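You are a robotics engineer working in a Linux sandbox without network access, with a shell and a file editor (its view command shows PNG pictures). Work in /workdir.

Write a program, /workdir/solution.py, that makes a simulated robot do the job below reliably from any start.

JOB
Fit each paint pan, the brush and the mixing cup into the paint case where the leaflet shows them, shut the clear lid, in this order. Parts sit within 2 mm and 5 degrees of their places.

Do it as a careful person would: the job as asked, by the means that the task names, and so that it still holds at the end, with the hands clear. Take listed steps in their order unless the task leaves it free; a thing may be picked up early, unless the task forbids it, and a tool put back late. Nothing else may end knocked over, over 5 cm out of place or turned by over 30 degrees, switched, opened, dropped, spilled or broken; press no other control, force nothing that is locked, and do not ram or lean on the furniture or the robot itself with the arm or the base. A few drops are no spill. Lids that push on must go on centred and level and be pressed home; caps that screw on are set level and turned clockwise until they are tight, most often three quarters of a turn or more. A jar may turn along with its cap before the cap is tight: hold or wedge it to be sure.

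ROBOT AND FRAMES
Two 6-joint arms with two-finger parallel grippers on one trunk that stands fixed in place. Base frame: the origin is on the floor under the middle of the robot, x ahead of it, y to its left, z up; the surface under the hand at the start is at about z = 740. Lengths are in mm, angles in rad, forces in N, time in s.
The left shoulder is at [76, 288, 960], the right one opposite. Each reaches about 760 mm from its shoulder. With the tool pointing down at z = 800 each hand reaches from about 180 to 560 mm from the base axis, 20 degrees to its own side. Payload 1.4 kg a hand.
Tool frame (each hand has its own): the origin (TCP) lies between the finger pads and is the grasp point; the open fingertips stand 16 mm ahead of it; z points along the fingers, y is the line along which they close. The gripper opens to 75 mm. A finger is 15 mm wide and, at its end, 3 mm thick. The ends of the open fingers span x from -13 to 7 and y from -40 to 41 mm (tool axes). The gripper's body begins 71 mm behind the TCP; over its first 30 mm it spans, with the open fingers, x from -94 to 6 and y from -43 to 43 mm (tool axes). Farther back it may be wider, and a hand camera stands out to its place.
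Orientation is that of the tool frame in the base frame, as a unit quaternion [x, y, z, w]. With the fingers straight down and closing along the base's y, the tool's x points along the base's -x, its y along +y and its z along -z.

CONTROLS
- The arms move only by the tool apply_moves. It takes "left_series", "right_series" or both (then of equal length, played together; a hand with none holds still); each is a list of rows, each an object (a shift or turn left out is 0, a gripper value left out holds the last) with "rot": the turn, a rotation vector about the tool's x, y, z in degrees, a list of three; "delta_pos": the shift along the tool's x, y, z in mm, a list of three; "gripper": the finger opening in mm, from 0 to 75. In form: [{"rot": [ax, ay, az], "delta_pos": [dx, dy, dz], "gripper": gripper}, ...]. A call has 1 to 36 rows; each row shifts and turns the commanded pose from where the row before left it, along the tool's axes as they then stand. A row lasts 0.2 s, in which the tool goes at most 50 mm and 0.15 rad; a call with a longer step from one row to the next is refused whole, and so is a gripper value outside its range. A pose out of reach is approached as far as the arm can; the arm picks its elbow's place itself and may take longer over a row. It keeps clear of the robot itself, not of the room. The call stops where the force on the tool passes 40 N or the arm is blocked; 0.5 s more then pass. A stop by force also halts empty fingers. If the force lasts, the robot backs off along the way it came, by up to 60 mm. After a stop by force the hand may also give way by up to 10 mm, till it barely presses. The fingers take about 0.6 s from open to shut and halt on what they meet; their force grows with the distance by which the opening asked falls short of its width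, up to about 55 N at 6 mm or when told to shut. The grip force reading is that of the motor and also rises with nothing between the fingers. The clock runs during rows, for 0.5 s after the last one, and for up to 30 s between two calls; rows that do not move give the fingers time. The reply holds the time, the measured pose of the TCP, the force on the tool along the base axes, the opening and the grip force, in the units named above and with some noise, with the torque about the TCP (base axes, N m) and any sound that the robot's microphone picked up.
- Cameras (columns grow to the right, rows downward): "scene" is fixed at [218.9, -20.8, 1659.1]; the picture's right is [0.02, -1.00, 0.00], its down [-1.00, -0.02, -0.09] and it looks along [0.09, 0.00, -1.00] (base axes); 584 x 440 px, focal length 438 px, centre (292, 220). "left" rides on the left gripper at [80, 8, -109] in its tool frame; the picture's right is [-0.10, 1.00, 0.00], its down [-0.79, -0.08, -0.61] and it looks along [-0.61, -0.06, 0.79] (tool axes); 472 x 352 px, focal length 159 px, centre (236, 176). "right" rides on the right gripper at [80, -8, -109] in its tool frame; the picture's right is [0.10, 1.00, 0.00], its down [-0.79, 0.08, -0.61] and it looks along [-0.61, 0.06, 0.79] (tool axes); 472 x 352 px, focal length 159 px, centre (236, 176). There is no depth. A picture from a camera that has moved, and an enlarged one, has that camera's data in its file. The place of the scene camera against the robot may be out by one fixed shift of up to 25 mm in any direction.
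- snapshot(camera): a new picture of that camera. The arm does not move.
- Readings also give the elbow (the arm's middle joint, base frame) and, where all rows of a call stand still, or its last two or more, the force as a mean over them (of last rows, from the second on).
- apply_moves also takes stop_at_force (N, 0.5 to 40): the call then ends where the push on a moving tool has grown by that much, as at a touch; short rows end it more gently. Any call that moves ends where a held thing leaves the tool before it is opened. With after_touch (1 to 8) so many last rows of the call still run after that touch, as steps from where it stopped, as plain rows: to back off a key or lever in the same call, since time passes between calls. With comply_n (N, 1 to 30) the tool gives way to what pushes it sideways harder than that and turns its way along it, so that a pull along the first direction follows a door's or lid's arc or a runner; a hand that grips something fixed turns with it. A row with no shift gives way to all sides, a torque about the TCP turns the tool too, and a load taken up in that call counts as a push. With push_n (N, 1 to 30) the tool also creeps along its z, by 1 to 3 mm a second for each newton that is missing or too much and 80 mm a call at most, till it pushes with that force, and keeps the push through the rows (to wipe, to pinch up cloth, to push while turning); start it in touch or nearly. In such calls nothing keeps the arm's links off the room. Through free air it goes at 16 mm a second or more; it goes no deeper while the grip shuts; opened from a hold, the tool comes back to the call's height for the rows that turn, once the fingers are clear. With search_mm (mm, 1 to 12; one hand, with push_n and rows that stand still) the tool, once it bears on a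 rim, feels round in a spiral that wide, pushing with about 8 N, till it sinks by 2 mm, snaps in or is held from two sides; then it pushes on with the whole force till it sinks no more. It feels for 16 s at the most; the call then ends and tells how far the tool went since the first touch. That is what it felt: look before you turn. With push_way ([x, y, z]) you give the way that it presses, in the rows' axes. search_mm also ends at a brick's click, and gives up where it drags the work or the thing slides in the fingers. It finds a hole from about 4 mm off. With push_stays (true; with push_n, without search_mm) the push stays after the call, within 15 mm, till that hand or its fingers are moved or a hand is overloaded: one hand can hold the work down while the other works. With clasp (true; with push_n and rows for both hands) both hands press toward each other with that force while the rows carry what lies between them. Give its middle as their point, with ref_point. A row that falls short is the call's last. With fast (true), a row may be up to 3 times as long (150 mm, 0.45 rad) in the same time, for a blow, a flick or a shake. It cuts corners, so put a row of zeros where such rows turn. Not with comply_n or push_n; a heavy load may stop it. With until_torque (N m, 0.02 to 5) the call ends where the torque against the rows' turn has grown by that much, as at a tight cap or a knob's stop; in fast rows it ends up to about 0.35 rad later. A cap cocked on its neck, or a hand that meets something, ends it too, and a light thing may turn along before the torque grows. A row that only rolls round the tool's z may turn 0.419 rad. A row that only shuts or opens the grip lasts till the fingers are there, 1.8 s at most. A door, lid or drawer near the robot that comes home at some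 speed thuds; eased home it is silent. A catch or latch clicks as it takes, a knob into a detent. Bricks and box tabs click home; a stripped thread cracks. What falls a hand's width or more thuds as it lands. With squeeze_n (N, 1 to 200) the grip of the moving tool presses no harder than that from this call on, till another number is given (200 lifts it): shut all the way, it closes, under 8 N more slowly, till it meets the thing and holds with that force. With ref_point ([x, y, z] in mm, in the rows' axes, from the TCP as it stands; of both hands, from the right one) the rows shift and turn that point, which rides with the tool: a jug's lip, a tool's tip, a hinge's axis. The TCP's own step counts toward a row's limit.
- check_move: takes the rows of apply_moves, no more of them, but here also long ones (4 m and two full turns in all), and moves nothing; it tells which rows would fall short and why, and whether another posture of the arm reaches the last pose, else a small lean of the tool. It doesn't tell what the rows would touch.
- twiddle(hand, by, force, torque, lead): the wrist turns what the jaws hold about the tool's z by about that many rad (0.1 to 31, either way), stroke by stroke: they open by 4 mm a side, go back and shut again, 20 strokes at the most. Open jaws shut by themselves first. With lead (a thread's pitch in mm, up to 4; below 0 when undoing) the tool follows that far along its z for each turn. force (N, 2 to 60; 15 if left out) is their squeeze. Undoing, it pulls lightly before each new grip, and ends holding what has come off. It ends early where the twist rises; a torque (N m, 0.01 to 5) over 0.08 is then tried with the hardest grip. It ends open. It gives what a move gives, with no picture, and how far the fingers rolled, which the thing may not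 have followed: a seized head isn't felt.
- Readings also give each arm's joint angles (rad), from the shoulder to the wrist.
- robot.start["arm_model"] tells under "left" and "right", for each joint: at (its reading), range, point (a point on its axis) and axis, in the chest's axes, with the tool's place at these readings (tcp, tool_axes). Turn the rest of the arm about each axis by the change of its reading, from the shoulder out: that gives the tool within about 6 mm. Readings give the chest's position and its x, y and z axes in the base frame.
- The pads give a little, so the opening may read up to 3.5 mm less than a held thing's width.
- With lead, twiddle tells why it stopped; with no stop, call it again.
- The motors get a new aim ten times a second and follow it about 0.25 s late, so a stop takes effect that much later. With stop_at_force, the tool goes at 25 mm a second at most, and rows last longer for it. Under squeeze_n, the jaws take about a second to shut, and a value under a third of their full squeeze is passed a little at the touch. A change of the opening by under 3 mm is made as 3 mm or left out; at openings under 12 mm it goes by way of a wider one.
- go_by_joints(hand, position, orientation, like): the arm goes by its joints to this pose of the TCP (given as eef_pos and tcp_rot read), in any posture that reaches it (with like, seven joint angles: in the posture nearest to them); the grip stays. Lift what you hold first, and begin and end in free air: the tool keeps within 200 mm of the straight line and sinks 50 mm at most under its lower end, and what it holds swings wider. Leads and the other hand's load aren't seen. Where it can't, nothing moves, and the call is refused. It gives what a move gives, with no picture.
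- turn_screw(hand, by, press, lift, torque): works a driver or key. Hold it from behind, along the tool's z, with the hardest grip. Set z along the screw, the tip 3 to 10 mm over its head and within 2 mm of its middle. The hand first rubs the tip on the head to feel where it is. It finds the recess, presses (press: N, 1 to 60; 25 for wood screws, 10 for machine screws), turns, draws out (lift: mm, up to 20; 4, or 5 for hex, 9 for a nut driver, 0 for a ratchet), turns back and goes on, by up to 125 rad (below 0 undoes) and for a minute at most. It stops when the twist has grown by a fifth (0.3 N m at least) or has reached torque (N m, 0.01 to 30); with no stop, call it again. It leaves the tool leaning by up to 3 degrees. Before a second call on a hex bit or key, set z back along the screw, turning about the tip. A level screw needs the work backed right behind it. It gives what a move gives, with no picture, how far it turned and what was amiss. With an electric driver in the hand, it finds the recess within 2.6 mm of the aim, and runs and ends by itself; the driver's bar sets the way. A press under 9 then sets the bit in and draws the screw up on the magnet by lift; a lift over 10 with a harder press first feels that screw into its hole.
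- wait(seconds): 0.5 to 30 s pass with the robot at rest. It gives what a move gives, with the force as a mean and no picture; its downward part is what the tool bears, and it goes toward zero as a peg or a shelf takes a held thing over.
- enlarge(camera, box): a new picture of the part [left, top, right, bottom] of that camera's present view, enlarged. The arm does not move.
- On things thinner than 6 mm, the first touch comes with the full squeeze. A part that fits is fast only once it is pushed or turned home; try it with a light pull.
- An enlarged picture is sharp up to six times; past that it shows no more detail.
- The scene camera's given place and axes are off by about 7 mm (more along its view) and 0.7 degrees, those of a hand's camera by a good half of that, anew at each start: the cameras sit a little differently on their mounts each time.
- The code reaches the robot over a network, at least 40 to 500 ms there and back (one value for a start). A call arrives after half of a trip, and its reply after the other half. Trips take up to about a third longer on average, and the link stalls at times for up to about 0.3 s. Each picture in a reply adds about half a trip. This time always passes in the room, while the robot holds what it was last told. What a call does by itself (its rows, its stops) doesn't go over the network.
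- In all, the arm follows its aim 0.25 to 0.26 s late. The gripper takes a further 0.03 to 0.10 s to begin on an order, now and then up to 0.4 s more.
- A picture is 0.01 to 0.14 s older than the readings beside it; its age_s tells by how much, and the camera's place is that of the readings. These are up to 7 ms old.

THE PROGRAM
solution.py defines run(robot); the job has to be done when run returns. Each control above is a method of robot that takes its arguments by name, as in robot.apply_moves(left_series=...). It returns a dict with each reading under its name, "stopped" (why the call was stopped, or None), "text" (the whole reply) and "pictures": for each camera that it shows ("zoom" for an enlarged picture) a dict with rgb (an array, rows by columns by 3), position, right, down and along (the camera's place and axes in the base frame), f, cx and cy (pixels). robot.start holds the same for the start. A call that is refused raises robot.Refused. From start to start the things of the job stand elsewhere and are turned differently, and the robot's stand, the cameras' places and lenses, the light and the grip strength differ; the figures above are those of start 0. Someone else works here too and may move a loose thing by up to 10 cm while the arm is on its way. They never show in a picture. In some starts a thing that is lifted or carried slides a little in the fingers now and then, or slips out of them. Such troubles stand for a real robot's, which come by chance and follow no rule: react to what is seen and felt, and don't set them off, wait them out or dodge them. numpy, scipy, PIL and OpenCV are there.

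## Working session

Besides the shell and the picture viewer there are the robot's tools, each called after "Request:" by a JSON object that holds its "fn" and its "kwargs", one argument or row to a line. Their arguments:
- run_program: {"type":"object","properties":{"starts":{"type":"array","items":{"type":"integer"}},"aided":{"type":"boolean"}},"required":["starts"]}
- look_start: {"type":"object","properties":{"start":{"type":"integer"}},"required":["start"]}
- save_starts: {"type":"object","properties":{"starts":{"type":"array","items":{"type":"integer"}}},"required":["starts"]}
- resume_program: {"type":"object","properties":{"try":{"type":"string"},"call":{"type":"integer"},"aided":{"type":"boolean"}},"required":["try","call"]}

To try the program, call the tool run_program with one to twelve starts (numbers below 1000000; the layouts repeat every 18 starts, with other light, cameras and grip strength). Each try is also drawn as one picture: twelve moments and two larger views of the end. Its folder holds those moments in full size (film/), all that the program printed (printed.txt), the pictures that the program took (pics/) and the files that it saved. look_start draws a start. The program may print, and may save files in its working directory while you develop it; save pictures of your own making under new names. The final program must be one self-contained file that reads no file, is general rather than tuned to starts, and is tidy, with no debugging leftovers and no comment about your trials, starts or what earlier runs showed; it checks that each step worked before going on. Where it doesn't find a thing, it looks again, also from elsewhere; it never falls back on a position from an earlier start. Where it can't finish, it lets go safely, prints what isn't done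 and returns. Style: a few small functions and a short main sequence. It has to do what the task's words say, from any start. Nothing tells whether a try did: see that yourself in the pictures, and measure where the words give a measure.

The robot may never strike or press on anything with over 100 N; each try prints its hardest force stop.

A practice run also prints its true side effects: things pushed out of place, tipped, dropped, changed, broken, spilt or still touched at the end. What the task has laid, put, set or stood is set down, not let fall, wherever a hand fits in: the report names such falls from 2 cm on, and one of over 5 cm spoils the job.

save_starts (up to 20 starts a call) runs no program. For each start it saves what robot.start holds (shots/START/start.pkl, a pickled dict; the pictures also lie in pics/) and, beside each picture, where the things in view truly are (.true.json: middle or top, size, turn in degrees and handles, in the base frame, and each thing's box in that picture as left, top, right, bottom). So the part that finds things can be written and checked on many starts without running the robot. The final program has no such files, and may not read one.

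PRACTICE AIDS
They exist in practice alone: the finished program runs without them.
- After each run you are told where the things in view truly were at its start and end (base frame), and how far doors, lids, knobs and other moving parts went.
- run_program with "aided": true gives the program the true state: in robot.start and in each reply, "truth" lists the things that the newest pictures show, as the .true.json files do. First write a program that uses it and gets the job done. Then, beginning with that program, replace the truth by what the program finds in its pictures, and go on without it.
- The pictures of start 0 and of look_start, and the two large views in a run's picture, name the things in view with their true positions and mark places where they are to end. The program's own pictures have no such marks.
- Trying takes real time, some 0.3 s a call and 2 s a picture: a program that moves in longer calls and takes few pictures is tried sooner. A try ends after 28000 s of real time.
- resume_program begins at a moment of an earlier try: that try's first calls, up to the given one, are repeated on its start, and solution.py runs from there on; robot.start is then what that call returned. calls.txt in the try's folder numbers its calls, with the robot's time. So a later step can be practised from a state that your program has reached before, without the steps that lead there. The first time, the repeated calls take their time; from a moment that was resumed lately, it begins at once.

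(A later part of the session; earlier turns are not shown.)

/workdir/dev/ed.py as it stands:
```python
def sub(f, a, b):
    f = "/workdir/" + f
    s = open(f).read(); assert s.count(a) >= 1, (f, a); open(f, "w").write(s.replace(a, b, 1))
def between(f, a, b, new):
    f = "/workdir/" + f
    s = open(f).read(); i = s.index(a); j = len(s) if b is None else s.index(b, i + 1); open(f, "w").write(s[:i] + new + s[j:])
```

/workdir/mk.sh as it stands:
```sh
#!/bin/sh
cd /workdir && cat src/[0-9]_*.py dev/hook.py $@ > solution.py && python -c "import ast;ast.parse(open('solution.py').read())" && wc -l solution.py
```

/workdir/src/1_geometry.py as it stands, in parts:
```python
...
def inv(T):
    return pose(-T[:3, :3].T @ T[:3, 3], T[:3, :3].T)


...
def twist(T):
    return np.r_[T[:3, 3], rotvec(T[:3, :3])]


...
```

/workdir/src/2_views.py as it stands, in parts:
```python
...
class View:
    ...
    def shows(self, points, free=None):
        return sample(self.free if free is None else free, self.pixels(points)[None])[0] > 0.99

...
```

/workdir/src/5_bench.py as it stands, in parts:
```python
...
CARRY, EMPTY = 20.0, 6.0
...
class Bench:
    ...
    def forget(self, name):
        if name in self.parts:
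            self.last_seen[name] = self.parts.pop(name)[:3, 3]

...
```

```bash
cd /workdir && cat src/[6-7]_*.py
```

```text
# ---------------------------------------------------------------- looking round

def survey(bench):
    """Calibrates both arms by the case, reads the leaflet and notes where the parts lie."""
    views = [view for arm in bench.arms for view in learn_arm(bench, arm)]
    for arm in sorted(bench.arms * 3, key=lambda arm: arm.parked):
        order = study_leaflet(bench, arm)
        if order:
            break
    else:
        raise Trouble("the leaflet could not be read")
    bench.seats = {**dict(zip(order, POCKETS)), "brush": BRUSH_SEAT, "cup": CUP_SEAT}
    for view in views:
        bench.notice(view)


def learn_arm(bench, arm):
    """Looks at the case from three poses; returns the views."""
    arm.resume()
    views, fingers = [], [arm.picture(put(arm.tool(), 5 * Z), 60)]
    for distance in (260, 220, 170, 240, 200, 250, 210):
        view = bench.look(arm, CASE_EDGES[::12, 0], distance)
        if fingers:
            fingers.append(arm.picture(put(arm.tool(), 5 * Z), 60))
            fingers = [] if arm.measure_fingers(fingers) else fingers
            view.camera = arm.camera()
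        views += [view] if not fingers and bench.calibrate(arm, view) else []
        if len(views) == 3:
            return views
    raise Trouble(f"the {arm.side} camera could not be matched to the case")


def study_leaflet(bench, arm):
    """Notes where the leaflet stands; returns the order of the colours in it, or None."""
    sheet = put(pose([150, 0, TABLE]) @ SHEET, grid([20, 60, 120, 200], np.linspace(-200, 200, 7), [0]))
    view = bench.look(arm, np.r_[sheet, CASE_EDGES[::25, 0]], 310, rot(-Y * 25 * DEG) @ Z)
    foot = find_leaflet(view) if bench.calibrate(arm, view) else None
    if foot is None:
        return None
    close = arm.picture(put(foot, DRAWING[:3, 3]), 110)
    foot = find_drawing(close, foot)
    if foot is None:
        return None
    bench.leaflet = foot
    bench.notice(view)
    return read_leaflet(close, foot)


def search(bench, name, near):
    """Looks over the table, outward from a place, until the part is found."""
    regions = [[*near[:2], TABLE], *grid([-130, 20, 160], [-400, -240, -80, 80, 240, 400], [TABLE])]
    for centre in np.array(sorted(regions, key=lambda p: norm(p[:2] - near[:2])) * 2):
        if name in bench.parts:
            return
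        arm = min(bench.arms, key=lambda a: norm((centre + a.origin - a.chain.point[0])[:2]) + 120 * a.parked)
        try:
            view = bench.look(arm, centre + grid([-80, 0, 80], [-90, 0, 90], [0]), 240)
        except Trouble:
            continue
        bench.calibrate(arm, view)
        bench.notice(view, name)
        bench.notice(arm.picture(centre, 150), name)
    raise Trouble(f"the {name} part is not in sight")


def close_view(bench, arm, name, T):
    """An enlarged view of a part that is thought to have this pose."""
    view = arm.picture(put(T, kind_of(name).patch.mean(0) - 10 * Z), max(63, 2 * kind_of(name).high[0]))
    bench.calibrate(arm, view)
    return view


def examine(view, name, guess, doubt, afresh=False):
    """The part's pose near where it is thought to be, or None; afresh, its colour and its ends are checked too."""
    kind = kind_of(name)
    sunk = np.clip(-guess[2, 3], 0, -FLOOR) * (norm(guess[:2, 3] - CUP_SEAT[:2, 3]) < 5)
    shifts = grid(range(-20, 21, 4) if kind is BRUSH else (-4, 0, 4), (-4, 0, 4), [0])
    fits = [refine(view, kind, guess @ pose(shift), doubt, 3, sunk=sunk) for shift in shifts]
    fits = [(share - 0.08 * norm(T[:3, 3] - guess[:3, 3]) / max(kind.high), T) for T, seen, share in fits if seen == name or not afresh]
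    share, T = max(fits, key=lambda fit: fit[0], default=(0, None))
    if share < 0.6:
        return None
    return bristles_first(view, T @ pose(20 * X)) if kind is BRUSH and afresh and not on_case(T) else T


# ---------------------------------------------------------------- planning a move

class Move(NamedTuple):
    """A part's way from one pose to another."""
    name: str
    arm: Arm
    grip: Grip
    opening: float
    source: np.ndarray
    target: np.ndarray


def above(kind, T):
    return pose(Z * max(CARRY - T[2, 3] - kind.low[2], 18)) @ T


def tipped(grip, seat, back, height, rise=4.2):
    """The part with its leading corner this far back from its place and above it, and the next corners higher by rise."""
    corner = np.array(grip.corner)
    turn = rot(cross(Z, rise / 2 * corner / (corner ** 2 + 1)))
    return pose(seat[:3, 3] + corner - turn @ corner - back * corner / 6 + height * Z, turn @ seat[:3, :3])


def holds(bench, name, T, seated=False, room=None):
    """For each arm and grip, the cheapest free way to have the fingers round the part: (cost, pose, opening, joints)."""
    kind, room, found = kind_of(name), room or bench.room([name]), {}
    for grip, lean, k in itertools.product(kind.grips, LEANS, range(kind.turns)):
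        P, grip = T @ pose(R=rot(Z * 2 * np.pi * k / kind.turns)), grip._replace(lean=lean)
        path = [tipped(grip, P, 0, 5.5, 1), tipped(grip, P, 0, 5.5)] if seated else [P, pose(15 * Z) @ P]
        path = [part @ grip.tool for part in path + [above(kind, path[int(seated)])]]
        for arm in bench.arms:
            if not all(arm.easy(arm.chain.solve(pose(arm.origin) @ G), 0.5) for G in path[::2]):
                continue
            gap, opening = max((min(min(room.hand_gap(G, grip.width + play) for G in path), play / 2), grip.width + play)
                               for play in ((8,) if seated else (8, 12, 16)))
            joints = [arm.joints(G) for G in path[::2]] if gap > 1.5 else [None]
            if all(q is not None for q in joints):
                cost = 15 / gap + abs(lean) / 15 + seated * max(0, lean - 20) / 6 + arm.strain(joints[1]) + 0.7 * arm.parked
                hold = [cost + max(0, grip.tip[2] - 8), P, opening, joints[1]]
                found[arm, grip] = min(found.get((arm, grip), hold), hold, key=lambda hold: hold[0])
    return found


def best_of(found):
    return {key: hold for key, hold in found.items() if hold[0] < min(other[0] for other in found.values()) + 3}


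def pair(name, here, there):
    """The cheapest move with one grip that suits both ends, or None."""
    cost = lambda key: here[key][0] + there[key][0] + 0.2 * norm(here[key][3] - there[key][3])
    key = min((key for key in here if key in there), key=cost, default=None)
    return key and Move(name, *key, here[key][2], here[key][1], there[key][1])


def detour(bench, name, here):
    """A move to a free spot on the table from which the part can go to its seat, or None."""
    kind, room = kind_of(name), bench.room([name], LID_OPEN)
    onward = best_of(holds(bench, name, bench.seats[name], True, room))
    spots = [lying(kind, p, yaw * DEG) for p in grid(range(-180, 41, 30), range(-240, 241, 30), [0]) for yaw in (0, 45, 90, 135)]
    body = grid(*(np.linspace(a, b, 5) for a, b in zip(kind.low[:2], kind.high[:2])), [kind.low[2] + 3])
    spots = [T for T in spots if room.beside(put(T, body)) > 22 and kind.corners(T)[:, 0].min() > TOP[0][0] + 30]
    for T in sorted(spots, key=lambda T: norm(T[:2, 3] - [-60, 0]) + 0.5 * norm(T[:2, 3] - bench.parts[name][:2, 3]))[:80:2]:
        move = pair(name, here, holds(bench, name, T))
        if move and pair(name, holds(bench, name, T, room=room), onward):
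            return move
    return None


# ---------------------------------------------------------------- picking and placing

def sight_loose(bench, move, guess):
    """The pose of the part that is to be picked, by a close look, or None if it is gone or the plan no longer suits."""
    name, kind = move.name, kind_of(move.name)
    doubt = spread(4, 3, 8 if on_case(guess) else 2, 5)
    T = examine(close_view(bench, move.arm, name, guess), name, guess, doubt, afresh=guess is move.source)
    if T is None:
        if norm(bench.parts[name][:3, 3] - move.source[:3, 3]) < 5:
            bench.forget(name)
        return None
    T = level(T, kind.high[2] / 2)
    bench.parts[name], bench.sharpness[name] = pose(Z * max(0, TABLE - kind.low[2] - T[2, 3])) @ T, np.inf
    room, change = bench.room([name]), twist(inv(move.source) @ T)
    gap = min(room.hand_gap(pose(rise * Z) @ bench.parts[name] @ move.grip.tool, move.opening) for rise in (0, 15))
    return T if gap > 0.5 and norm(change[:2]) < 10 and abs(change[5]) < 12 * DEG else None


def pick(bench, move):
    """Takes the part, unless it turns out to lie otherwise than planned; returns whether it did."""
    name, arm, kind, grip = move.name, move.arm, kind_of(move.name), move.grip.tool
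    arm.grip(move.opening)
    bench.go(arm, arm.aim(above(kind, move.source) @ grip))
    view = arm.picture()
    bench.calibrate(arm, view)
    bench.notice(view)
    seen = sight_loose(bench, move, move.source)
    for _ in range(3):
        if seen is not None:
            arm.lower(seen @ grip)
            seen = sight_loose(bench, move, seen)
        if seen is None:
            arm.follow([above(kind, move.source) @ grip], 6)
            return False
        miss = (arm.tool() - seen @ grip)[:3, 3]
        if norm(miss[:2]) < 3 and abs(miss[2]) < 1.6:
            break
    offset = (inv(arm.tool()) @ seen @ grip)[:3, 3] * [1, 0, 1]
    if abs(arm.grip(0, kind.squeeze) - move.grip.width + 1) > 4:
        raise Trouble(f"the grip missed the {name} part")
    bench.held = (name, pose(offset) @ inv(grip))
    del bench.parts[name]
    arm.follow([pose(6 * Z) @ seen @ grip, above(kind, seen) @ grip], 6)
    return True


def sight_held(bench, arm, lowered=False):
    """Measures afresh where the hand is and how the part sits in it; returns the part's pose.

    A lowered part is half hidden: it is taken to be as far from the camera as before, or wholly unmoved in the fingers."""
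    name, inside = bench.held
    view, doubt = close_view(bench, arm, name, arm.tool() @ inside), spread(2, 2, 4, 3)
    guess = arm.tool() @ inside
    if lowered:
        ray = (inv(guess) @ view.camera)[:3, 3]
        doubt[:3, :3] -= 3.98 * np.outer(ray, ray) / (ray @ ray)
    T = examine(view, name, guess, doubt)
    if T is None and not lowered:
        raise Trouble(f"the {name} part does not show in the hand")
    T = guess if T is None else T
    bench.held = (name, inv(arm.tool()) @ T)
    return T


def release(bench, move):
    arm, inside = move.arm, bench.held[1]
    T = arm.tool() @ inside
    bench.held, bench.sharpness[move.name] = None, 0
    bench.parts[move.name] = pose([*T[:2, 3], move.target[2, 3]], rot(Z * heading(T)))
    arm.relax()
    arm.grip(move.grip.width + 8)
    arm.follow([pose(10 * Z) @ arm.tool(), above(kind_of(move.name), T) @ inv(inside)], 5)


def slide_in(arm, move, inside, dip, vigour):
    """Dips the part's leading corner into its seat, pushes it to one wall and then the other, lets it down and levels it."""
    tool = lambda *how: tipped(move.grip, move.target, *how) @ inv(inside)
    toward = np.sign(move.grip.corner[:2])
    dip -= arm.flex(toward * (2.5, 0))[1]
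    arm.lower(tool(1, dip))
    dip -= max(0, (arm.tool() - tool(1, dip))[2, 3])
    deeper = dip - max(0, arm.flex(toward * (0, 1.5))[1])
    for how, push in (((1, dip), (11, 0)), ((1, deeper), (8, 12)), ((1, -3), (8, 8)), ((0, -3, 1), (2, 2))):
        arm.travel([(arm.aim(tool(*how)) + arm.flex(vigour * toward * push)[0], 3)], start=arm.goal)


def settled(name, miss):
    """Whether a held part that is this far off its seat is down in it; the deeper it is, the surer the walls hold it."""
    return miss[2] < 5.2 and norm(miss[:2]) < (1.2 if name == "brush" else min(4.5, 12.2 - 2 * miss[2]))


def insert(bench, move):
    """Lets go of the part once it is seen to be in its seat; dips deeper where it slid past, and pushes harder where it stuck."""
    arm, seat, dip, vigour = move.arm, move.target, 4.0, 1.0
    for _ in range(6):
        bench.go(arm, arm.aim(above(kind_of(move.name), tipped(move.grip, seat, 1, 0)) @ inv(bench.held[1])))
        bench.calibrate(arm, arm.picture())
        sight_held(bench, arm)
        slide_in(arm, move, bench.held[1], dip, vigour)
        miss = sight_held(bench, arm, lowered=True)[:3, 3] - seat[:3, 3]
        if settled(move.name, miss):
            return release(bench, move)
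        if max(miss * np.sign(move.grip.corner)) > 2:
            dip = max(2.5, dip - 0.8)
        else:
            dip, vigour = 4.0, min(1.6, vigour + 0.3)
        arm.follow([pose(20 * Z) @ arm.tool()], 5)
    raise Trouble(f"the {move.name} part would not go in")


def set_down(bench, move):
    arm = move.arm
    bench.go(arm, arm.aim(above(kind_of(move.name), move.target) @ move.grip.tool))
    bench.calibrate(arm, arm.picture())
    arm.lower(pose(-3 * Z) @ move.target @ inv(bench.held[1]), learn=0)
    release(bench, move)


def in_seat(bench, arm, name, leeway=1.0):
    """Whether the hand's camera shows the part in its seat; notes where it shows."""
    seat = bench.seats[name]
    T = examine(close_view(bench, arm, name, seat), name, seat, spread(1.5, 2, 3, 2))
    if T is None:
        bench.forget(name)
        return False
    miss = twist(inv(seat) @ T) / leeway
    seated = norm(miss[:2]) < 1.6 and abs(miss[2]) < 2.2 and norm(miss[3:]) < 4 * DEG
    bench.parts[name] = seat if seated else level(T, kind_of(name).high[2] / 2)
    return seated


def check_seat(bench, name):
    """Notes the part as done if it shows in its seat, from where the hand is or else from above."""
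    arm, around = min(bench.arms, key=lambda arm: arm.parked), bench.seats[name][:3, 3] + grid([-30, 30], [-50, 0, 50], [0])
    if not in_seat(bench, arm, name, 0.75):
        bench.calibrate(arm, bench.look(arm, around, 160))
        if not in_seat(bench, arm, name):
            return False
    bench.done.add(name)
    return True


def let_go(bench, arm, opening):
    """Lowers what the hand holds onto what lies under it, opens and lifts the hand."""
    if bench.held:
        name, T = bench.held[0], level(arm.tool() @ bench.held[1])
        drop = pose(-Z * bench.room().drop(kind_of(name).corners(T)))
        bench.held, bench.parts[name], bench.sharpness[name] = None, drop @ T, 0
        if arm.opening > EMPTY:
            with contextlib.suppress(Trouble):
                arm.follow([drop @ arm.tool()], 4)
    arm.grip(opening)
    arm.follow([pose(Z * np.clip(45 - arm.tool()[2, 3], 0, 36)) @ arm.tool()], 5)


def recover(bench, move):
    """After a mishap, puts back what the hand still holds, or else lets go where it is."""
    arm = move.arm
    arm.note(bench.robot.wait(seconds=1))
    if bench.held and arm.opening > EMPTY:
        with contextlib.suppress(Trouble):
            arm.follow([pose(10 * Z) @ arm.tool()], 4)
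            set_down(bench, move._replace(target=move.source))
    let_go(bench, arm, move.opening)


def carry(bench, move):
    if move is None:
        raise Trouble("no way to move a part")
    try:
        if not pick(bench, move):
            return
        if on_case(move.target):
            insert(bench, move)
        else:
            set_down(bench, move)
    except Trouble:
        recover(bench, move)
        raise
```

```bash
cd /workdir && cat src/8_*.py; cat dev/hook.py dev/e9.py; cat dev/brief.sh
```

```text
# ---------------------------------------------------------------- the lid

FORK = 36


def fork_path(side, lean, first, last):
    """Tool poses that swing the open lid down by its tab: the far finger draws it over its balance, the near one bears it."""
    path = []
    for angle, finger in [(a, 1) for a in range(130, 65, -8)] + [(a, -1) for a in range(50, -3, -4)]:
        slant = rot(-Y * np.interp(angle, [0, 130], [last, first]) * DEG)
        tab = put(lid_pose(angle * DEG), TAB) - finger * (FORK / 2 + 2) * slant[:, 0]
        path.append(pose(tab, slant @ downward(side * np.pi / 2, lean * DEG)) @ pose(-9 * Z))
    behind = pose(path[0][:3, 2] * -25 + 8 * rot(-Y * first * DEG)[:, 0]) @ path[0]
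    return [behind, behind @ pose(25 * Z), *path, pose(-20 * X) @ path[-1], pose(-25 * X + 30 * Z) @ path[-1]]


def plan_swing(bench):
    room, plans = bench.room(["lid"]), []
    for arm, side, lean, first, last in itertools.product(bench.arms, (-1, 1), (0, -12, 12, -24, 24), (0, 12, 24, 36), (36, 50)):
        path = fork_path(side, lean, first, last)
        joints = [arm.chain.solve(pose(arm.origin) @ T) for T in path]
        if all(arm.easy(q) for q in joints) and min(room.hand_gap(T, FORK) for T in path) > 0.5:
            plans.append((max(map(arm.strain, joints)) + (first + abs(lean) - last) / 15 + 0.7 * arm.parked, arm, path))
    for _, arm, path in sorted(plans, key=lambda plan: plan[0]):
        if all(arm.joints(T) is not None for T in path):
            return arm, path
    raise Trouble("no way to swing the lid")


def lid_angle(bench, arm):
    """Measures how far the lid stands open."""
    label = np.concatenate([put(lid_pose(angle), LABEL_EDGES[::10, 0]) for angle in (0, LID_OPEN)])
    for _ in range(4):
        view = bench.look(arm, np.r_[label, CASE_EDGES[::25, 0]], 220, rot(-Y * 50 * DEG) @ Z)
        angle = find_lid(view) if bench.calibrate(arm, view) else None
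        if angle is not None and angle < 10 * DEG:
            view = arm.picture(np.array([-10, 50, 0]), 95)
            angle = find_lid(view) if bench.calibrate(arm, view) else None
        if angle is not None:
            bench.lid = angle
            return angle
    raise Trouble("the lid's label is not in sight")


def swing_lid(bench, down):
    """Eases the lid down onto its catch, or opens it from there."""
    for _ in range(3):
        arm, path = plan_swing(bench)
        path = path if down else path[::-1]
        arm.grip(FORK)
        bench.go(arm, arm.aim(path[0]))
        bench.calibrate(arm, arm.picture())
        arm.follow(path, 5)
        bench.lid = CATCH if down else LID_OPEN
        if abs(bench.lid - lid_angle(bench, arm)) < (5 if down else 20) * DEG:
            return
    raise Trouble("the lid did not follow the hand")


def press_lid(bench):
    """Presses the lid's front with the fingertips, a little harder each time, until it clicks."""
    room, plans = bench.room(), []
    for arm, yaw, lean in itertools.product(bench.arms, range(-60, 61, 30), (0, 12, 24)):
        T = pose([-36, 0, 14], downward(yaw * DEG, lean * DEG)) @ pose(-16 * Z)
        joints = [arm.joints(pose(rise * Z) @ T) for rise in (25, -72)]
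        if all(q is not None for q in joints) and room.hand_gap(pose(25 * Z) @ T, 0) > 10:
            plans.append((arm.strain(joints[0]) + lean / 12 + 2 * arm.parked, arm, T))
    if not plans:
        raise Trouble("no way to press the lid")
    _, arm, T = min(plans, key=lambda plan: plan[0])
    arm.grip(0, 40)
    bench.go(arm, arm.aim(pose(25 * Z) @ T))
    for depth in range(0, 73, 6):
        arm.follow([pose(-depth * Z) @ T], 4)
        if "click" in arm.heard:
            break
    arm.follow([pose(25 * Z) @ T], 6)
    return arm


# ---------------------------------------------------------------- the job

def uncover(bench, name):
    """Moves aside what keeps the hand from the part, a neighbour or the open lid; failing that, lets the arms stretch."""
    T, loose = bench.parts[name], [other for other in bench.parts if other not in bench.done]
    for other in sorted(loose, key=lambda other: norm(bench.parts[other][:3, 3] - T[:3, 3]))[1:4]:
        if holds(bench, name, T, room=bench.room([name, other])):
            here = holds(bench, other, bench.parts[other])
            if here:
                return carry(bench, detour(bench, other, here))
    if bench.lid > 2 * CATCH and holds(bench, name, T, room=bench.room([name], CATCH)):
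        return swing_lid(bench, down=True)
    if bench.arms[0].spare[2, 0] == ELBOW_STRETCHED:
        bench.forget(name)
    for arm in bench.arms:
        arm.spare[2, 0] = ELBOW_STRETCHED
    raise Trouble(f"the {name} part can't be gripped where it lies")


def clear_lid_way(bench):
    """Fetches a part that the open lid would cover, or opens the lid if there is none."""
    for name, T in bench.parts.items():
        here = name not in bench.done and T[0, 3] > 50 and holds(bench, name, T)
        if here and not holds(bench, name, T, room=bench.room([name], LID_OPEN)):
            return carry(bench, detour(bench, name, here))
    return swing_lid(bench, down=False)


def next_step(bench, name):
    """Does one thing toward getting the part into its seat; one that may lie askew on the case goes by way of the table."""
    if name in bench.parts and norm((bench.parts[name] - bench.seats[name])[:2, 3]) < 10 and check_seat(bench, name):
        return None
    if name not in bench.parts:
        return search(bench, name, bench.last_seen.get(name, np.array([90, 60, 0])))
    if bench.lid < LID_OPEN - 20 * DEG:
        return clear_lid_way(bench)
    here = holds(bench, name, bench.parts[name])
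    if not here:
        return uncover(bench, name)
    there = holds(bench, name, bench.seats[name], True)
    direct = (name == "brush" or not on_case(bench.parts[name])) and pair(name, here, best_of(there))
    return carry(bench, direct or detour(bench, name, here) or pair(name, here, there))


def persist(step, finished, times, complaint):
    """Repeats a step, through mishaps, until its work is finished."""
    for _ in range(times):
        if finished():
            return
        try:
            step()
        except Trouble as trouble:
            print(f"Trying again: {trouble}.")
    if not finished():
        raise Trouble(complaint)


def inspect(bench):
    """Looks at every seat once more; returns whether all parts are in theirs."""
    arm = min(bench.arms, key=lambda arm: arm.parked)
    bench.calibrate(arm, bench.look(arm, CASE_EDGES[::12, 0], 190))
    bench.done = {name for name in bench.seats if in_seat(bench, arm, name)}
    return all([name in bench.done or check_seat(bench, name) for name in bench.seats])


def fill_case(bench):
    for _ in range(3):
        for name in bench.seats:
            persist(lambda: next_step(bench, name), lambda: name in bench.done, 20, f"the {name} part is not in its place")
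        if inspect(bench):
            return
    raise Trouble("not all parts stay in their places")


def shut_lid(bench):
    step = lambda: swing_lid(bench, down=True) if bench.lid > 3 * CATCH else lid_angle(bench, press_lid(bench))
    persist(step, lambda: bench.lid < CATCH / 3, 6, "the lid did not catch")


def withdraw(bench):
    for arm in sorted(bench.arms, key=lambda arm: arm.parked):
        try:
            bench.park(arm)
        except Trouble as trouble:
            print(f"The {arm.side} hand stays where it is: {trouble}.")


def run(robot):
    bench = None
    try:
        bench = Bench(robot)
        survey(bench)
        fill_case(bench)
        shut_lid(bench)
        print("Done: all parts are in their places and the lid is shut.")
    except Trouble as trouble:
        left = [name for name in PARTS if not bench or name not in bench.done]
        print(f"Gave up: {trouble}. Not done: {', '.join(left + ['lid'])}.")
    if bench:
        withdraw(bench)


# ---- dev hooks
import pickle, time, traceback
np.set_printoptions(precision=2, suppress=True, linewidth=220, legacy="1.25")
LOG = []
STATE = {}
_picture = Arm.picture
def _pic(self, at=None, half=80.0):
    v = _picture(self, at, half); STATE['arm'] = self
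    tag = "/".join(f.name for f in traceback.extract_stack()[-4:-1])
    b = STATE.get("bench")
    LOG.append(dict(view=v, tag=tag, side=self.side, q=self.q.copy(), tool=self.tool(), guess=v.camera.copy(), opening=self.opening, t=self.reply["t"], truth=self.reply.get("truth"), mount=self.mount.copy(), fix=self.fix.copy(),
        parts=dict(b.parts), held=b.held, leaflet=b.leaflet, lid=b.lid, origin=b.origin))
    if len(LOG) > 14: pack(LOG[-15])
    return v
Arm.picture = _pic
_binit = Bench.__init__
def _bi(self, robot):
    _binit(self, robot); STATE["bench"] = self
Bench.__init__ = _bi
_vinit = View.__init__
def _vi(self, picture, camera):
    _vinit(self, picture, camera); self.raw = picture
View.__init__ = _vi
def pack(l):
    if "view" in l:
        v = l.pop("view")
        l.update(png=cv2.imencode(".jpg", np.ascontiguousarray(v.raw["rgb"][:, :, ::-1]), [cv2.IMWRITE_JPEG_QUALITY, 97, cv2.IMWRITE_JPEG_SAMPLING_FACTOR, 0x111111])[1], f=v.f, cx=v.raw["cx"], cy=v.raw["cy"], camera=v.camera)
    return l
def dump():
    pickle.dump([pack(l) for l in LOG], open("log.pkl", "wb")); pickle.dump(SENDS, open("sends.pkl", "wb"))
SENDS = []
_travel = Arm.travel
def _tv(self, legs, learn=0.0, **o):
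    q0, lag0 = self.q.copy(), {k: v.copy() for k, v in self.lag.items()}
    _travel(self, legs, learn, **o)
    tags = [f.name for f in traceback.extract_stack()[-4:-1]]; r = self.reply; b = STATE["bench"]
    SENDS.append(dict(side=self.side, tag="/".join(tags), q0=q0, goal=legs[-1][0], q=self.q.copy(), cmd=self.chain.solve(self.command), way=self.way.copy(), lag=lag0, t=r["t"],
                      W=np.r_[r[self.side + "_wrist_force"], r[self.side + "_torque"]], J=self.chain.jacobian(self.q), want=self.tool(legs[-1][0]), got=self.tool(), held=b.held))
    if STATE.get("steps") and ("slide_in" in tags[-2:] or "pick" in tags[-2:] and tags[-1] == "lower"):
        I = b.held[1] if b.held else np.eye(4)
        say("      ", tags[-1], "want", (self.tool(legs[-1][0]) @ I)[:3, 3].round(1), "got", ps(self.tool() @ I) if b.held else self.tool()[:3, 3].round(1), "F", r[self.side + "_wrist_force"])
Arm.travel = _tv
def truths(reply):
    tr = {t["name"].replace(" paint pan", "").replace("paint ", "").replace("mixing ", ""): t for t in reply.get("truth") or []}
    STATE.setdefault("truth", {}).update(tr); tr = STATE["truth"]
    if "case" not in tr: return {}
    o = np.array([*tr["case"]["centre"][:2], 756])
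    return {n: (np.array([*t["centre"][:2], t["foot_top_z"][0]]) - o, t["yaw"], t["tilt"]) for n, t in tr.items() if "yaw" in t}
def say(*a):
    b = STATE.get("bench")
    print(f"[{max(x.reply['t'] for x in b.arms):.0f}s #{len(LOG)}]" if b else "", *a)
_cal = Arm.calibrate
def _c(self, view, covered=()):
    g = view.camera; ok = _cal(self, view, covered)
    if STATE.get("verbose", 1) > 1 or not ok and traceback.extract_stack()[-4].name not in ("sight_loose", "carry") or norm((view.camera - g)[:3, 3]) > 4: say("  cal", self.side, ok, twist(view.camera @ inv(g)) * [1, 1, 1, 57, 57, 57])
    return ok
Arm.calibrate = _c
_mf = Arm.measure_fingers
def _m(self, views):
    m = self.mount[:3, 3].copy(); ok = _mf(self, views); say("  fingers", self.side, ok, self.mount[:3, 3] - m); return ok
Arm.measure_fingers = _m
_route = route
def route(*a):
    t = time.time(); r = _route(*a)
    if len(r) > 1: say("  route", len(r), [a[0].tool(s[-1])[:3, 3].round() for s in r], f"{time.time() - t:.1f}s")
    return r

def tr_of(name):
    b = STATE["bench"]
    for a in sorted(b.arms, key=lambda a: a.reply["t"]): tr = truths(a.reply)
    t = tr.get(name)
    return t and f"true {t[0].round(1)} yaw {t[1]:.1f} tilt {t[2]:.1f}" or ""
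def ps(T): return "None" if T is None else f"{T[:3, 3].round(1)} yaw {heading(T) / DEG:.1f} tilt {(T[:2, 2] / DEG).round(1)}"
_refine = refine
def refine(*a, **k):
    r = _refine(*a, **k); STATE.setdefault("shares", []).append(r[2]); return r
_examine = examine
def examine(view, name, guess, doubt, **k):
    STATE["shares"] = []; arm = STATE["arm"]
    T = _examine(view, name, guess, doubt, **k); LOG[-1].update(name=name, part_guess=guess, part=T, doubt=doubt)
    who = traceback.extract_stack()[-2].name
    say(f"   {who} {name}", ps(T), "| guess", guess[:3, 3].round(1) , f"sh {max(STATE['shares']):.2f} op {arm.opening:.1f}", tr_of(name)); return T
_carry = carry
def carry(bench, m):
    if m is None: return _carry(bench, m)
    say(f"MOVE {m.name} {m.arm.side} w{m.grip.width} o{m.opening} lean {m.grip.lean} tip {m.grip.tip[2]}", m.source[:3, 3].round(), "->", m.target[:3, 3].round(), round(heading(m.target) / DEG))
    return _carry(bench, m)
_sl = study_leaflet
def study_leaflet(bench, arm):
    o = _sl(bench, arm); say("leaflet", ps(bench.leaflet), o and " ".join(o)); return o
_la = lid_angle
def lid_angle(bench, arm):
    a = _la(bench, arm); say("lid", round(a / DEG, 1), [t.get("now") for t in arm.reply.get("truth") or [] if "lid" in t["name"]]); return a
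_se = search
def search(bench, name, near):
    say("search", name, near.round()); _se(bench, name, near)
_run = run
def run(robot):
    try:
        truths(robot.start); _run(robot); say("end")
    finally:
        dump()
STATE["steps"] = True
#!/bin/sh
# one-line-per-event digest
for r in "$@"; do echo "== $r"; grep -E "MOVE|Try|Gave|Done|search|FAULT|Error|sight_held|in_seat|\] lid" runs/$r/printed.txt | awk '
/MOVE/{printf "\n%s %s %s %s l%s t%s %s:", $1, $4, substr($5,1,1), $6, $9, $11, ($0 ~ /-> \[[^]]*-1[06]\.\]/) ? "stage" : ""; next}
/sight_held/{printf " h"; next} /in_seat/{printf " s"; next} /FAULT/{printf " FAULT"; next} /search/{printf " search"; next} /\] lid/{printf " lid %s", $4; next}
{printf " <%s>", $0} END{print ""}'; done
```

```bash
cd /workdir && cat > /tmp/p.py <<'EOF'
exec(open('dev/ed.py').read())
sub('src/7_job.py', '''    if T is None:
        bench.forget(name)
        return False
    miss = twist(inv(seat) @ T) / leeway''', '''    if T is None:
        if bench.sharpness[name] == 0:
            bench.forget(name)
        return False
    miss = twist(inv(seat) @ T) / leeway''')
sub('src/7_job.py', '''    """Whether the hand's camera shows the part in its seat; notes where it shows."""''',
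 '''    """Whether the hand's camera shows the part in its seat; notes where it shows, or forgets a pose that was only guessed."""''')
sub('src/7_job.py', '''    if T is None and not lowered:
''', '''    if arm.opening < EMPTY or T is None and not lowered:
''')
EOF
python /tmp/p.py && ./mk.sh dev/e9.py
```

```text
1576 solution.py
```

Request:
{"fn": "run_program", "kwargs": {
  "starts": [19,21,23,24]
}}

```text
start 19: the program ran to its end; ended at 1044 s after 393 calls; force stops 0; side effects: none; picture: runs/024_start19/film.png
truly, at the start (base frame, mm): red paint pan middle [436.0, -264.0, 747.0], turned 178.0 degrees; orange paint pan middle [519.0, 155.0, 747.0], turned -94.0 degrees; yellow paint pan middle [213.0, -135.0, 747.0], turned 44.0 degrees; green paint pan middle [531.0, 86.0, 747.0], turned -81.0 degrees; blue paint pan middle [329.0, 19.0, 747.0], turned -52.0 degrees; purple paint pan middle [309.0, -270.0, 747.0], turned -70.0 degrees; brown paint pan middle [418.0, 214.0, 747.0], turned -103.0 degrees; black paint pan middle [254.0, 18.0, 747.0], turned 4.0 degrees; paint brush middle [430.0, -372.0, 746.0], turned 175.0 degrees; mixing cup middle [300.0, -165.0, 748.0], turned -140.0 degrees; clear lid middle [501.0, -50.0, 787.0], turned to 130.0 degrees (shut 0.0, open 130.0); paint case middle [415.0, -50.0, 749.0], turned -90.0 degrees; leaflet middle [680.0, 42.0, 873.0], turned -91.0 degrees
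truly, at the end (base frame, mm): red paint pan middle [435.0, 48.0, 756.0], turned 90.0 degrees; orange paint pan middle [435.0, 20.0, 756.0], turned -90.0 degrees; yellow paint pan middle [435.0, -8.0, 756.0], turned 90.0 degrees; green paint pan middle [435.0, -36.0, 756.0], turned 90.0 degrees; blue paint pan middle [435.0, -64.0, 756.0], turned -90.0 degrees; purple paint pan middle [435.0, -92.0, 756.0], turned 90.0 degrees; brown paint pan middle [435.0, -120.0, 756.0], turned -90.0 degrees; black paint pan middle [435.0, -148.0, 756.0], turned 90.0 degrees; paint brush middle [392.0, -22.0, 758.0], turned -90.0 degrees; mixing cup middle [392.0, -135.0, 757.0], turned -160.0 degrees; clear lid middle [414.0, -49.0, 765.0], turned to -0.0 degrees (shut 0.0, open 130.0); paint case middle [415.0, -49.0, 749.0], turned -90.0 degrees
truly, parts that move: clear lid turns from 0 (shut) to 130 (open) degrees: 130 at the start, -0 to 130 on the way, -0 at the end
-85.6  20.4] yaw -0.9 tilt [-12.   -9.4] | guess [-23.5 -85.4  19. ] sh 0.92 op 31.5 
[861s #102]        lower want [-21.5 -84.5   1.6] got [-20.5 -85.6   1.6] yaw -0.9 tilt [-10.5 -10.3] F [0.5, -1.2, 3.3]
[863s #102]        slide_in want [-33.3 -84.4   2.1] got [-24.2 -84.5   0.4] yaw -1.1 tilt [-10.  -10.5] F [0.8, -1.2, 1.8]
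[865s #102]        slide_in want [-30.  -97.9  -0.6] got [-23.3 -86.7  -0.1] yaw -1.8 tilt [-10.4  -9.3] F [1.3, 0.7, 2.1]
[867s #102]        slide_in want [-30.  -93.3  -6.8] got [-22.9 -85.9  -0.5] yaw -1.8 tilt [-10.5  -9.5] F [0.1, -0.5, 6.1]
[871s #102]        slide_in want [-24.9 -88.3  -8.2] got [-22.9 -85.9  -3.3] yaw -0.6 tilt [-2.7 -2.6] F [-6.4, -2.3, 3.5]
[871s #103]   cal right False [ 0.  0. -0.  0.  0.  0.]
[871s #103]    sight_held cup [-24.2 -86.8  -1.8] yaw -0.7 tilt [-7.2  0.7] | guess [-22.9 -85.9  -3.3] sh 0.82 op 31.5 
[877s #104]    in_seat cup [-23.6 -85.7  -6.1] yaw -0.0 tilt [-3.2 -1.2] | guess [-23.  -86.   -6.5] sh 0.83 op 39.5 
[886s #106]    in_seat cup [-23.6 -85.8  -6.3] yaw -0.1 tilt [-2.2 -3.2] | guess [-23.  -86.   -6.5] sh 0.88 op 74.5 
[896s #108]    in_seat red [20.2 97.4 -6.6] yaw 90.1 tilt [0.1 0.6] | guess [20.  98.  -6.5] sh 1.00 op 74.5 
[896s #109]    in_seat orange [20.2 68.9 -6.6] yaw 90.1 tilt [0.2 1.3] | guess [20.  70.  -6.5] sh 1.00 op 74.5 
[896s #110]    in_seat yellow [20.2 40.8 -6.5] yaw 90.1 tilt [0.2 1.1] | guess [20.  42.  -6.5] sh 1.00 op 74.5 
[896s #111]    in_seat green [19.9 13.1 -6.5] yaw 90.2 tilt [0.4 0.8] | guess [20.  14.  -6.5] sh 1.00 op 74.5 
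[896s #112]    in_seat blue [ 20.  -14.6  -6.5] yaw 90.1 tilt [0.4 0.7] | guess [ 20.  -14.   -6.5] sh 1.00 op 74.5 
[896s #113]    in_seat purple [ 20.2 -42.6  -6.5] yaw 90.0 tilt [0.2 0.6] | guess [ 20.  -42.   -6.5] sh 1.00 op 74.5 
[896s #114]    in_seat brown [ 20.2 -70.4  -6.6] yaw 90.0 tilt [ 0.1 -0.2] | guess [ 20.  -70.   -6.5] sh 1.00 op 74.5 
[896s #115]    in_seat black [ 20.  -98.4  -6.7] yaw 90.0 tilt [-0.6 -0. ] | guess [ 20.  -98.   -6.5] sh 1.00 op 74.5 
[896s #116]    in_seat brush [-23.7  27.9   2. ] yaw -89.8 tilt [-0.   0.4] | guess [-23.  28.   2.] sh 1.00 op 74.5 
[896s #117]    in_seat cup [-22.8 -86.   -6. ] yaw 0.0 tilt [-0.8  0. ] | guess [-23.  -86.   -6.5] sh 0.75 op 74.5 
[933s #118]   route 2 [array([-47.,  -9.,  88.]), array([-55., -10.,  83.])] 0.7s
[950s #120] lid 2.0 []
[978s #122] lid 3.2 []
[1036s #124] lid -0.4 []
Done: all parts are in their places and the lid is shut.
[1044s #124] end

start 21: the program ran to its end; ended at 1013 s after 384 calls; force stops 0; side effects: none; picture: runs/024_start21/film.png
truly, at the start (base frame, mm): red paint pan middle [676.0, -118.0, 747.0], turned -171.0 degrees; orange paint pan middle [560.0, 370.0, 747.0], turned -172.0 degrees; yellow paint pan middle [338.0, -68.0, 747.0], turned 4.0 degrees; green paint pan middle [498.0, 310.0, 747.0], turned 92.0 degrees; blue paint pan middle [348.0, 272.0, 747.0], turned 53.0 degrees; purple paint pan middle [400.0, -109.0, 747.0], turned 35.0 degrees; brown paint pan middle [314.0, 164.0, 747.0], turned -82.0 degrees; black paint pan middle [390.0, 354.0, 747.0], turned -149.0 degrees; paint brush middle [461.0, -179.0, 746.0], turned 80.0 degrees; mixing cup middle [308.0, -222.0, 748.0], turned -74.0 degrees; clear lid middle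 [551.0, 100.0, 787.0], turned to 130.0 degrees (shut 0.0, open 130.0); paint case middle [465.0, 100.0, 749.0], turned -90.0 degrees
truly, at the end (base frame, mm): red paint pan middle [485.0, 199.0, 756.0], turned -90.0 degrees; orange paint pan middle [484.0, 170.0, 756.0], turned 90.0 degrees; yellow paint pan middle [485.0, 143.0, 756.0], turned -90.0 degrees; green paint pan middle [485.0, 114.0, 756.0], turned -90.0 degrees; blue paint pan middle [485.0, 86.0, 756.0], turned -90.0 degrees; purple paint pan middle [485.0, 59.0, 756.0], turned -90.0 degrees; brown paint pan middle [485.0, 30.0, 756.0], turned -90.0 degrees; black paint pan middle [484.0, 3.0, 756.0], turned 90.0 degrees; paint brush middle [441.0, 127.0, 758.0], turned -90.0 degrees; mixing cup middle [441.0, 14.0, 757.0], turned -110.0 degrees; clear lid middle [464.0, 100.0, 765.0], turned to -0.0 degrees (shut 0.0, open 130.0); paint case middle [464.0, 100.0, 749.0], turned -90.0 degrees
truly, parts that move: clear lid turns from 0 (shut) to 130 (open) degrees: 130 at the start, -0 to 130 on the way, -0 at the end
6  -8.3] | guess [-18.2 -86.7  21.6] sh 0.95 op 31.2 
[870s #108]        lower want [-21.5 -84.5   1.6] got [-21.5 -83.9   4.1] yaw -30.8 tilt [-10.8 -10.4] F [1.4, -0.3, 3.0]
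[872s #108]        slide_in want [-33.4 -84.1  -0.3] got [-23.8 -83.8   1.3] yaw -30.6 tilt [-10.2 -10.5] F [-0.4, -1.8, 2.1]
[875s #108]        slide_in want [-30.2 -97.6  -4.9] got [-22.7 -87.    0.1] yaw -31.2 tilt [-10.5  -9.5] F [-2.4, -2.3, 3.0]
[876s #108]        slide_in want [-30.1 -93.1  -8. ] got [-22.4 -86.2  -0.2] yaw -31.2 tilt [-10.5  -9.7] F [0.5, -0.2, 3.5]
[881s #108]        slide_in want [-25.8 -88.6  -9.1] got [-23.2 -86.1  -4.1] yaw -30.4 tilt [-2.4 -2.7] F [-9.3, -6.5, 3.3]
[881s #109]    sight_held cup [-24.3 -86.1  -1.7] yaw -30.6 tilt [-3.8  0.9] | guess [-22.9 -86.1  -3.6] sh 0.83 op 31.2 
[887s #110]    in_seat cup [-23.5 -85.7  -6.7] yaw -0.0 tilt [-2.6 -1.2] | guess [-23.  -86.   -6.5] sh 0.91 op 40.3 
[909s #112]   cal right False [-0.  0. -0.  0.  0.  0.]
[909s #112]    in_seat red [20.2 97.9 -6. ] yaw 89.8 tilt [-0.2  0.8] | guess [20.  98.  -6.5] sh 1.00 op 74.9 
[909s #113]    in_seat orange [20.1 69.3 -6.4] yaw 89.8 tilt [-0.4  1.6] | guess [20.  70.  -6.5] sh 1.00 op 74.9 
[909s #114]    in_seat yellow [20.3 41.3 -6.4] yaw 89.8 tilt [-0.4  1.6] | guess [20.  42.  -6.5] sh 1.00 op 74.9 
[909s #115]    in_seat green [20.3 13.3 -6.5] yaw 89.8 tilt [-0.4  1.2] | guess [20.  14.  -6.5] sh 1.00 op 74.9 
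[909s #116]    in_seat blue [ 20.3 -14.3  -6.8] yaw 90.1 tilt [-0.4  1.1] | guess [ 20.  -14.   -6.5] sh 1.00 op 74.9 
[909s #117]    in_seat purple [ 20.1 -42.3  -6.6] yaw 89.8 tilt [-0.4  1. ] | guess [ 20.  -42.   -6.5] sh 1.00 op 74.9 
[909s #118]    in_seat brown [ 20.3 -70.3  -6.3] yaw 90.0 tilt [-0.4  0.9] | guess [ 20.  -70.   -6.5] sh 1.00 op 74.9 
[909s #119]    in_seat black [ 19.9 -98.   -6.4] yaw 90.0 tilt [-0.   0.1] | guess [ 20.  -98.   -6.5] sh 1.00 op 74.9 
[909s #120]    in_seat brush [-23.6  28.5   1.8] yaw -89.9 tilt [-0.   0.7] | guess [-23.  28.   2.] sh 0.98 op 74.9 
[909s #121]    in_seat cup [-23.9 -84.6  -8.1] yaw 0.0 tilt [ 0.8 -5.4] | guess [-23.  -86.   -6.5] sh 1.00 op 74.9 
[909s #122]    in_seat cup [-24.3 -85.4  -7.9] yaw 0.1 tilt [ 3.1 -2.4] | guess [-23.  -86.   -6.5] sh 0.98 op 74.9 
[922s #124]    in_seat cup [-23.1 -86.1  -5.7] yaw 0.0 tilt [ 0.6 -3.4] | guess [-23.  -86.   -6.5] sh 0.80 op 74.9 
[974s #127] lid 2.1 []
[1002s #129] lid -0.4 []
Done: all parts are in their places and the lid is shut.
[1013s #129] end

start 23: the program ran to its end; ended at 1218 s after 504 calls; force stops 0; side effects: none; picture: runs/024_start23/film.png
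truly, at the start (base frame, mm): red paint pan middle [338.0, -190.0, 747.0], turned -169.0 degrees; orange paint pan middle [285.0, 299.0, 747.0], turned 119.0 degrees; yellow paint pan middle [461.0, -303.0, 747.0], turned 62.0 degrees; green paint pan middle [566.0, 20.0, 747.0], turned 171.0 degrees; blue paint pan middle [536.0, 287.0, 747.0], turned -50.0 degrees; purple paint pan middle [594.0, -80.0, 747.0], turned -57.0 degrees; brown paint pan middle [343.0, 97.0, 747.0], turned 169.0 degrees; black paint pan middle [379.0, 173.0, 747.0], turned 90.0 degrees; paint brush middle [504.0, 199.0, 746.0], turned 176.0 degrees; mixing cup middle [450.0, -216.0, 748.0], turned 144.0 degrees; clear lid middle [551.0, 0.0, 787.0], turned to 130.0 degrees (shut 0.0, open 130.0); paint case middle [465.0, 0.0, 749.0], turned -90.0 degrees
truly, at the end (base frame, mm): red paint pan middle [484.0, 98.0, 756.0], turned -90.0 degrees; orange paint pan middle [484.0, 70.0, 756.0], turned 90.0 degrees; yellow paint pan middle [484.0, 42.0, 756.0], turned -90.0 degrees; green paint pan middle [485.0, 14.0, 756.0], turned -90.0 degrees; blue paint pan middle [485.0, -14.0, 756.0], turned -90.0 degrees; purple paint pan middle [485.0, -42.0, 756.0], turned -90.0 degrees; brown paint pan middle [485.0, -70.0, 756.0], turned -90.0 degrees; black paint pan middle [484.0, -98.0, 756.0], turned 90.0 degrees; paint brush middle [442.0, 29.0, 758.0], turned -90.0 degrees; mixing cup middle [441.0, -86.0, 757.0], turned -177.0 degrees; clear lid middle [464.0, 0.0, 765.0], turned to -0.0 degrees (shut 0.0, open 130.0)
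truly, parts that move: clear lid turns from 0 (shut) to 130 (open) degrees: 130 at the start, -0 to 130 on the way, -0 at the end
106s #140]        slide_in want [-33.5 -84.2   2. ] got [-23.8 -84.2  -0.3] yaw -0.9 tilt [-10.1 -10.3] F [-3.1, -1.8, 2.1]
[1109s #140]        slide_in want [-30.2 -98.   -0.8] got [-23.4 -87.4  -0.8] yaw -1.2 tilt [-10.3  -9.2] F [-4.5, -1.6, 1.5]
[1110s #140]        slide_in want [-30.2 -93.4  -7. ] got [-22.4 -86.2  -1.5] yaw -1.3 tilt [-10.5  -9.6] F [-2.5, -2.0, 4.8]
[1115s #140]        slide_in want [-25.4 -88.4  -8.5] got [-23.  -86.   -5.4] yaw -0.4 tilt [-2.2 -2.9] F [-7.4, -4.7, 2.9]
[1115s #141]   cal right False [ 0.  0. -0.  0.  0.  0.]
[1115s #141]    sight_held cup [-24.3 -86.6  -3.6] yaw -0.5 tilt [-4.9 -0.4] | guess [-23.  -86.   -5.4] sh 0.88 op 31.2 
[1120s #142]    in_seat cup [-23.3 -85.8  -6.6] yaw -0.1 tilt [-3.5 -2.4] | guess [-23.  -86.   -6.5] sh 0.88 op 40.2 
[1124s #144]    in_seat cup [-23.4 -86.   -6.8] yaw -0.0 tilt [-2. -1.] | guess [-23.  -86.   -6.5] sh 0.81 op 74.9 
[1130s #146]   cal right False [ 0.  0. -0.  0.  0.  0.]
[1130s #146]    in_seat red [19.5 98.3 -6.9] yaw 90.1 tilt [-0.  -0.2] | guess [20.  98.  -6.5] sh 1.00 op 74.9 
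[1130s #147]   cal right False [ 0.  0. -0.  0.  0.  0.]
[1130s #147]    in_seat orange [19.3 70.3 -6.7] yaw 90.2 tilt [ 0.1 -0.3] | guess [20.  70.  -6.5] sh 1.00 op 74.9 
[1130s #148]   cal right False [ 0.  0. -0.  0.  0.  0.]
[1130s #148]    in_seat yellow [19.3 42.2 -6.5] yaw 90.2 tilt [ 0.2 -0.2] | guess [20.  42.  -6.5] sh 1.00 op 74.9 
[1130s #149]   cal right False [ 0.  0. -0.  0.  0.  0.]
[1130s #149]    in_seat green [19.5 14.1 -6.1] yaw 90.0 tilt [ 0.6 -0.3] | guess [20.  14.  -6.5] sh 1.00 op 74.9 
[1130s #150]    in_seat blue [ 19.7 -13.6  -6.4] yaw 90.1 tilt [0.4 0.1] | guess [ 20.  -14.   -6.5] sh 1.00 op 74.9 
[1130s #151]    in_seat purple [ 19.9 -41.7  -6.7] yaw 89.9 tilt [ 0.1 -0. ] | guess [ 20.  -42.   -6.5] sh 1.00 op 74.9 
[1130s #152]    in_seat brown [ 20.2 -69.7  -6.8] yaw 90.3 tilt [-0.1 -0.1] | guess [ 20.  -70.   -6.5] sh 1.00 op 74.9 
[1130s #153]   cal right False [ 0.  0. -0.  0.  0.  0.]
[1130s #153]    in_seat black [ 20.2 -97.8  -7. ] yaw 89.7 tilt [-0.1 -0.4] | guess [ 20.  -98.   -6.5] sh 1.00 op 74.9 
[1130s #154]    in_seat brush [-23.2  28.8   2.3] yaw -90.2 tilt [0.  0.1] | guess [-23.  28.   2.] sh 1.00 op 74.9 
[1130s #155]    in_seat cup [-23.3 -86.1  -6.3] yaw 0.1 tilt [-2.7  3. ] | guess [-23.  -86.   -6.5] sh 0.86 op 74.9 
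[1180s #158] lid 2.1 []
[1207s #160] lid -0.5 []
Done: all parts are in their places and the lid is shut.
[1218s #160] end

start 24: the program ran to its end; ended at 1353 s after 556 calls; force stops 0; side effects: none; picture: runs/024_start24/film.png
truly, at the start (base frame, mm): red paint pan middle [336.0, -126.0, 747.0], turned 61.0 degrees; orange paint pan middle [371.0, 318.0, 747.0], turned -157.0 degrees; yellow paint pan middle [579.0, -67.0, 747.0], turned 177.0 degrees; green paint pan middle [478.0, 382.0, 747.0], turned -74.0 degrees; blue paint pan middle [490.0, 312.0, 747.0], turned 42.0 degrees; purple paint pan middle [418.0, -235.0, 747.0], turned -34.0 degrees; brown paint pan middle [346.0, 208.0, 747.0], turned -119.0 degrees; black paint pan middle [548.0, 334.0, 747.0], turned 51.0 degrees; paint brush middle [406.0, -92.0, 746.0], turned -86.0 degrees; mixing cup middle [472.0, -154.0, 748.0], turned 121.0 degrees; clear lid middle [601.0, 100.0, 787.0], turned to 130.0 degrees (shut 0.0, open 130.0)
truly, at the end (base frame, mm): red paint pan middle [535.0, 199.0, 756.0], turned 90.0 degrees; orange paint pan middle [535.0, 171.0, 756.0], turned 90.0 degrees; yellow paint pan middle [535.0, 142.0, 756.0], turned -90.0 degrees; green paint pan middle [535.0, 115.0, 756.0], turned -90.0 degrees; blue paint pan middle [536.0, 87.0, 756.0], turned -90.0 degrees; purple paint pan middle [535.0, 58.0, 756.0], turned -90.0 degrees; brown paint pan middle [535.0, 31.0, 756.0], turned 90.0 degrees; black paint pan middle [536.0, 3.0, 756.0], turned -90.0 degrees; paint brush middle [493.0, 129.0, 758.0], turned -90.0 degrees; mixing cup middle [492.0, 15.0, 757.0], turned 131.0 degrees; clear lid middle [514.0, 100.0, 765.0],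 turned to -0.0 degrees (shut 0.0, open 130.0); paint case middle [515.0, 100.0, 749.0], turned -90.0 degrees
truly, parts that move: clear lid turns from 0 (shut) to 130 (open) degrees: 130 at the start, -0 to 130 on the way, -0 at the end
.0 
[1234s #179]   cal right False [-0.  0. -0.  0.  0.  0.]
[1234s #179]    in_seat orange [18.  70.2 -5.9] yaw 92.4 tilt [ 1.3 -2.1] | guess [20.  70.  -6.5] sh 1.00 op 75.0 
[1234s #180]   cal right False [-0.  0. -0.  0.  0.  0.]
[1234s #180]    in_seat orange [18.  70.2 -5.9] yaw 92.4 tilt [ 1.3 -2.1] | guess [20.  70.  -6.5] sh 1.00 op 75.0 
[1243s #182]   cal right False [ 0. -0. -0.  0.  0.  0.]
[1243s #182]    in_seat orange [19.3 71.2 -7.5] yaw 90.1 tilt [0.7 0.1] | guess [20.  70.  -6.5] sh 1.00 op 75.0 
[1249s #184]   cal right False [ 0.  0. -0.  0.  0.  0.]
[1249s #184]    in_seat red [19.3 97.2 -6.7] yaw 90.3 tilt [0.6 0.2] | guess [20.  98.  -6.5] sh 1.00 op 75.0 
[1249s #185]   cal right False [ 0.  0. -0.  0.  0.  0.]
[1249s #185]    in_seat orange [19.3 69.3 -6.9] yaw 90.4 tilt [0.7 1.1] | guess [20.  70.  -6.5] sh 0.99 op 75.0 
[1249s #186]   cal right False [ 0.  0. -0.  0.  0.  0.]
[1249s #186]    in_seat yellow [20.8 42.6 -8.2] yaw 90.1 tilt [0.4 0.6] | guess [20.  42.  -6.5] sh 1.00 op 75.0 
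[1249s #187]   cal right False [ 0.  0. -0.  0.  0.  0.]
[1249s #187]    in_seat green [20.7 14.4 -7.8] yaw 90.1 tilt [0.4 0.3] | guess [20.  14.  -6.5] sh 1.00 op 75.0 
[1249s #188]   cal right False [ 0.  0. -0.  0.  0.  0.]
[1249s #188]    in_seat blue [ 20.5 -13.6  -7.6] yaw 90.1 tilt [0.4 0.2] | guess [ 20.  -14.   -6.5] sh 1.00 op 75.0 
[1249s #189]   cal right False [ 0.  0. -0.  0.  0.  0.]
[1249s #189]    in_seat purple [ 20.2 -42.2  -7.5] yaw 90.1 tilt [0.5 0. ] | guess [ 20.  -42.   -6.5] sh 1.00 op 75.0 
[1249s #190]   cal right False [ 0.  0. -0.  0.  0.  0.]
[1249s #190]    in_seat brown [ 19.8 -69.9  -7.2] yaw 90.2 tilt [ 0.8 -0.3] | guess [ 20.  -70.   -6.5] sh 1.00 op 75.0 
[1249s #191]   cal right False [ 0.  0. -0.  0.  0.  0.]
[1249s #191]    in_seat black [ 19.9 -97.9  -7.2] yaw 89.9 tilt [0.9 0.1] | guess [ 20.  -98.   -6.5] sh 0.94 op 75.0 
[1249s #192]    in_seat brush [-22.4  29.6   1.9] yaw -90.2 tilt [0.  0.3] | guess [-23.  28.   2.] sh 0.95 op 75.0 
[1249s #193]    in_seat cup [-23.6 -85.8  -6.1] yaw -0.0 tilt [-3.2 -0.6] | guess [-23.  -86.   -6.5] sh 0.80 op 75.0 
[1249s #194]    in_seat brush [-22.4  29.7   1.9] yaw -90.2 tilt [0.  0.3] | guess [-23.  28.   2.] sh 0.95 op 75.0 
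[1260s #196]    in_seat brush [-22.6  29.    2.1] yaw -90.2 tilt [0.  0.2] | guess [-23.  28.   2.] sh 0.95 op 75.0 
[1313s #199] lid 2.0 []
[1345s #201] lid -0.6 []
Done: all parts are in their places and the lid is shut.
[1353s #201] end
```

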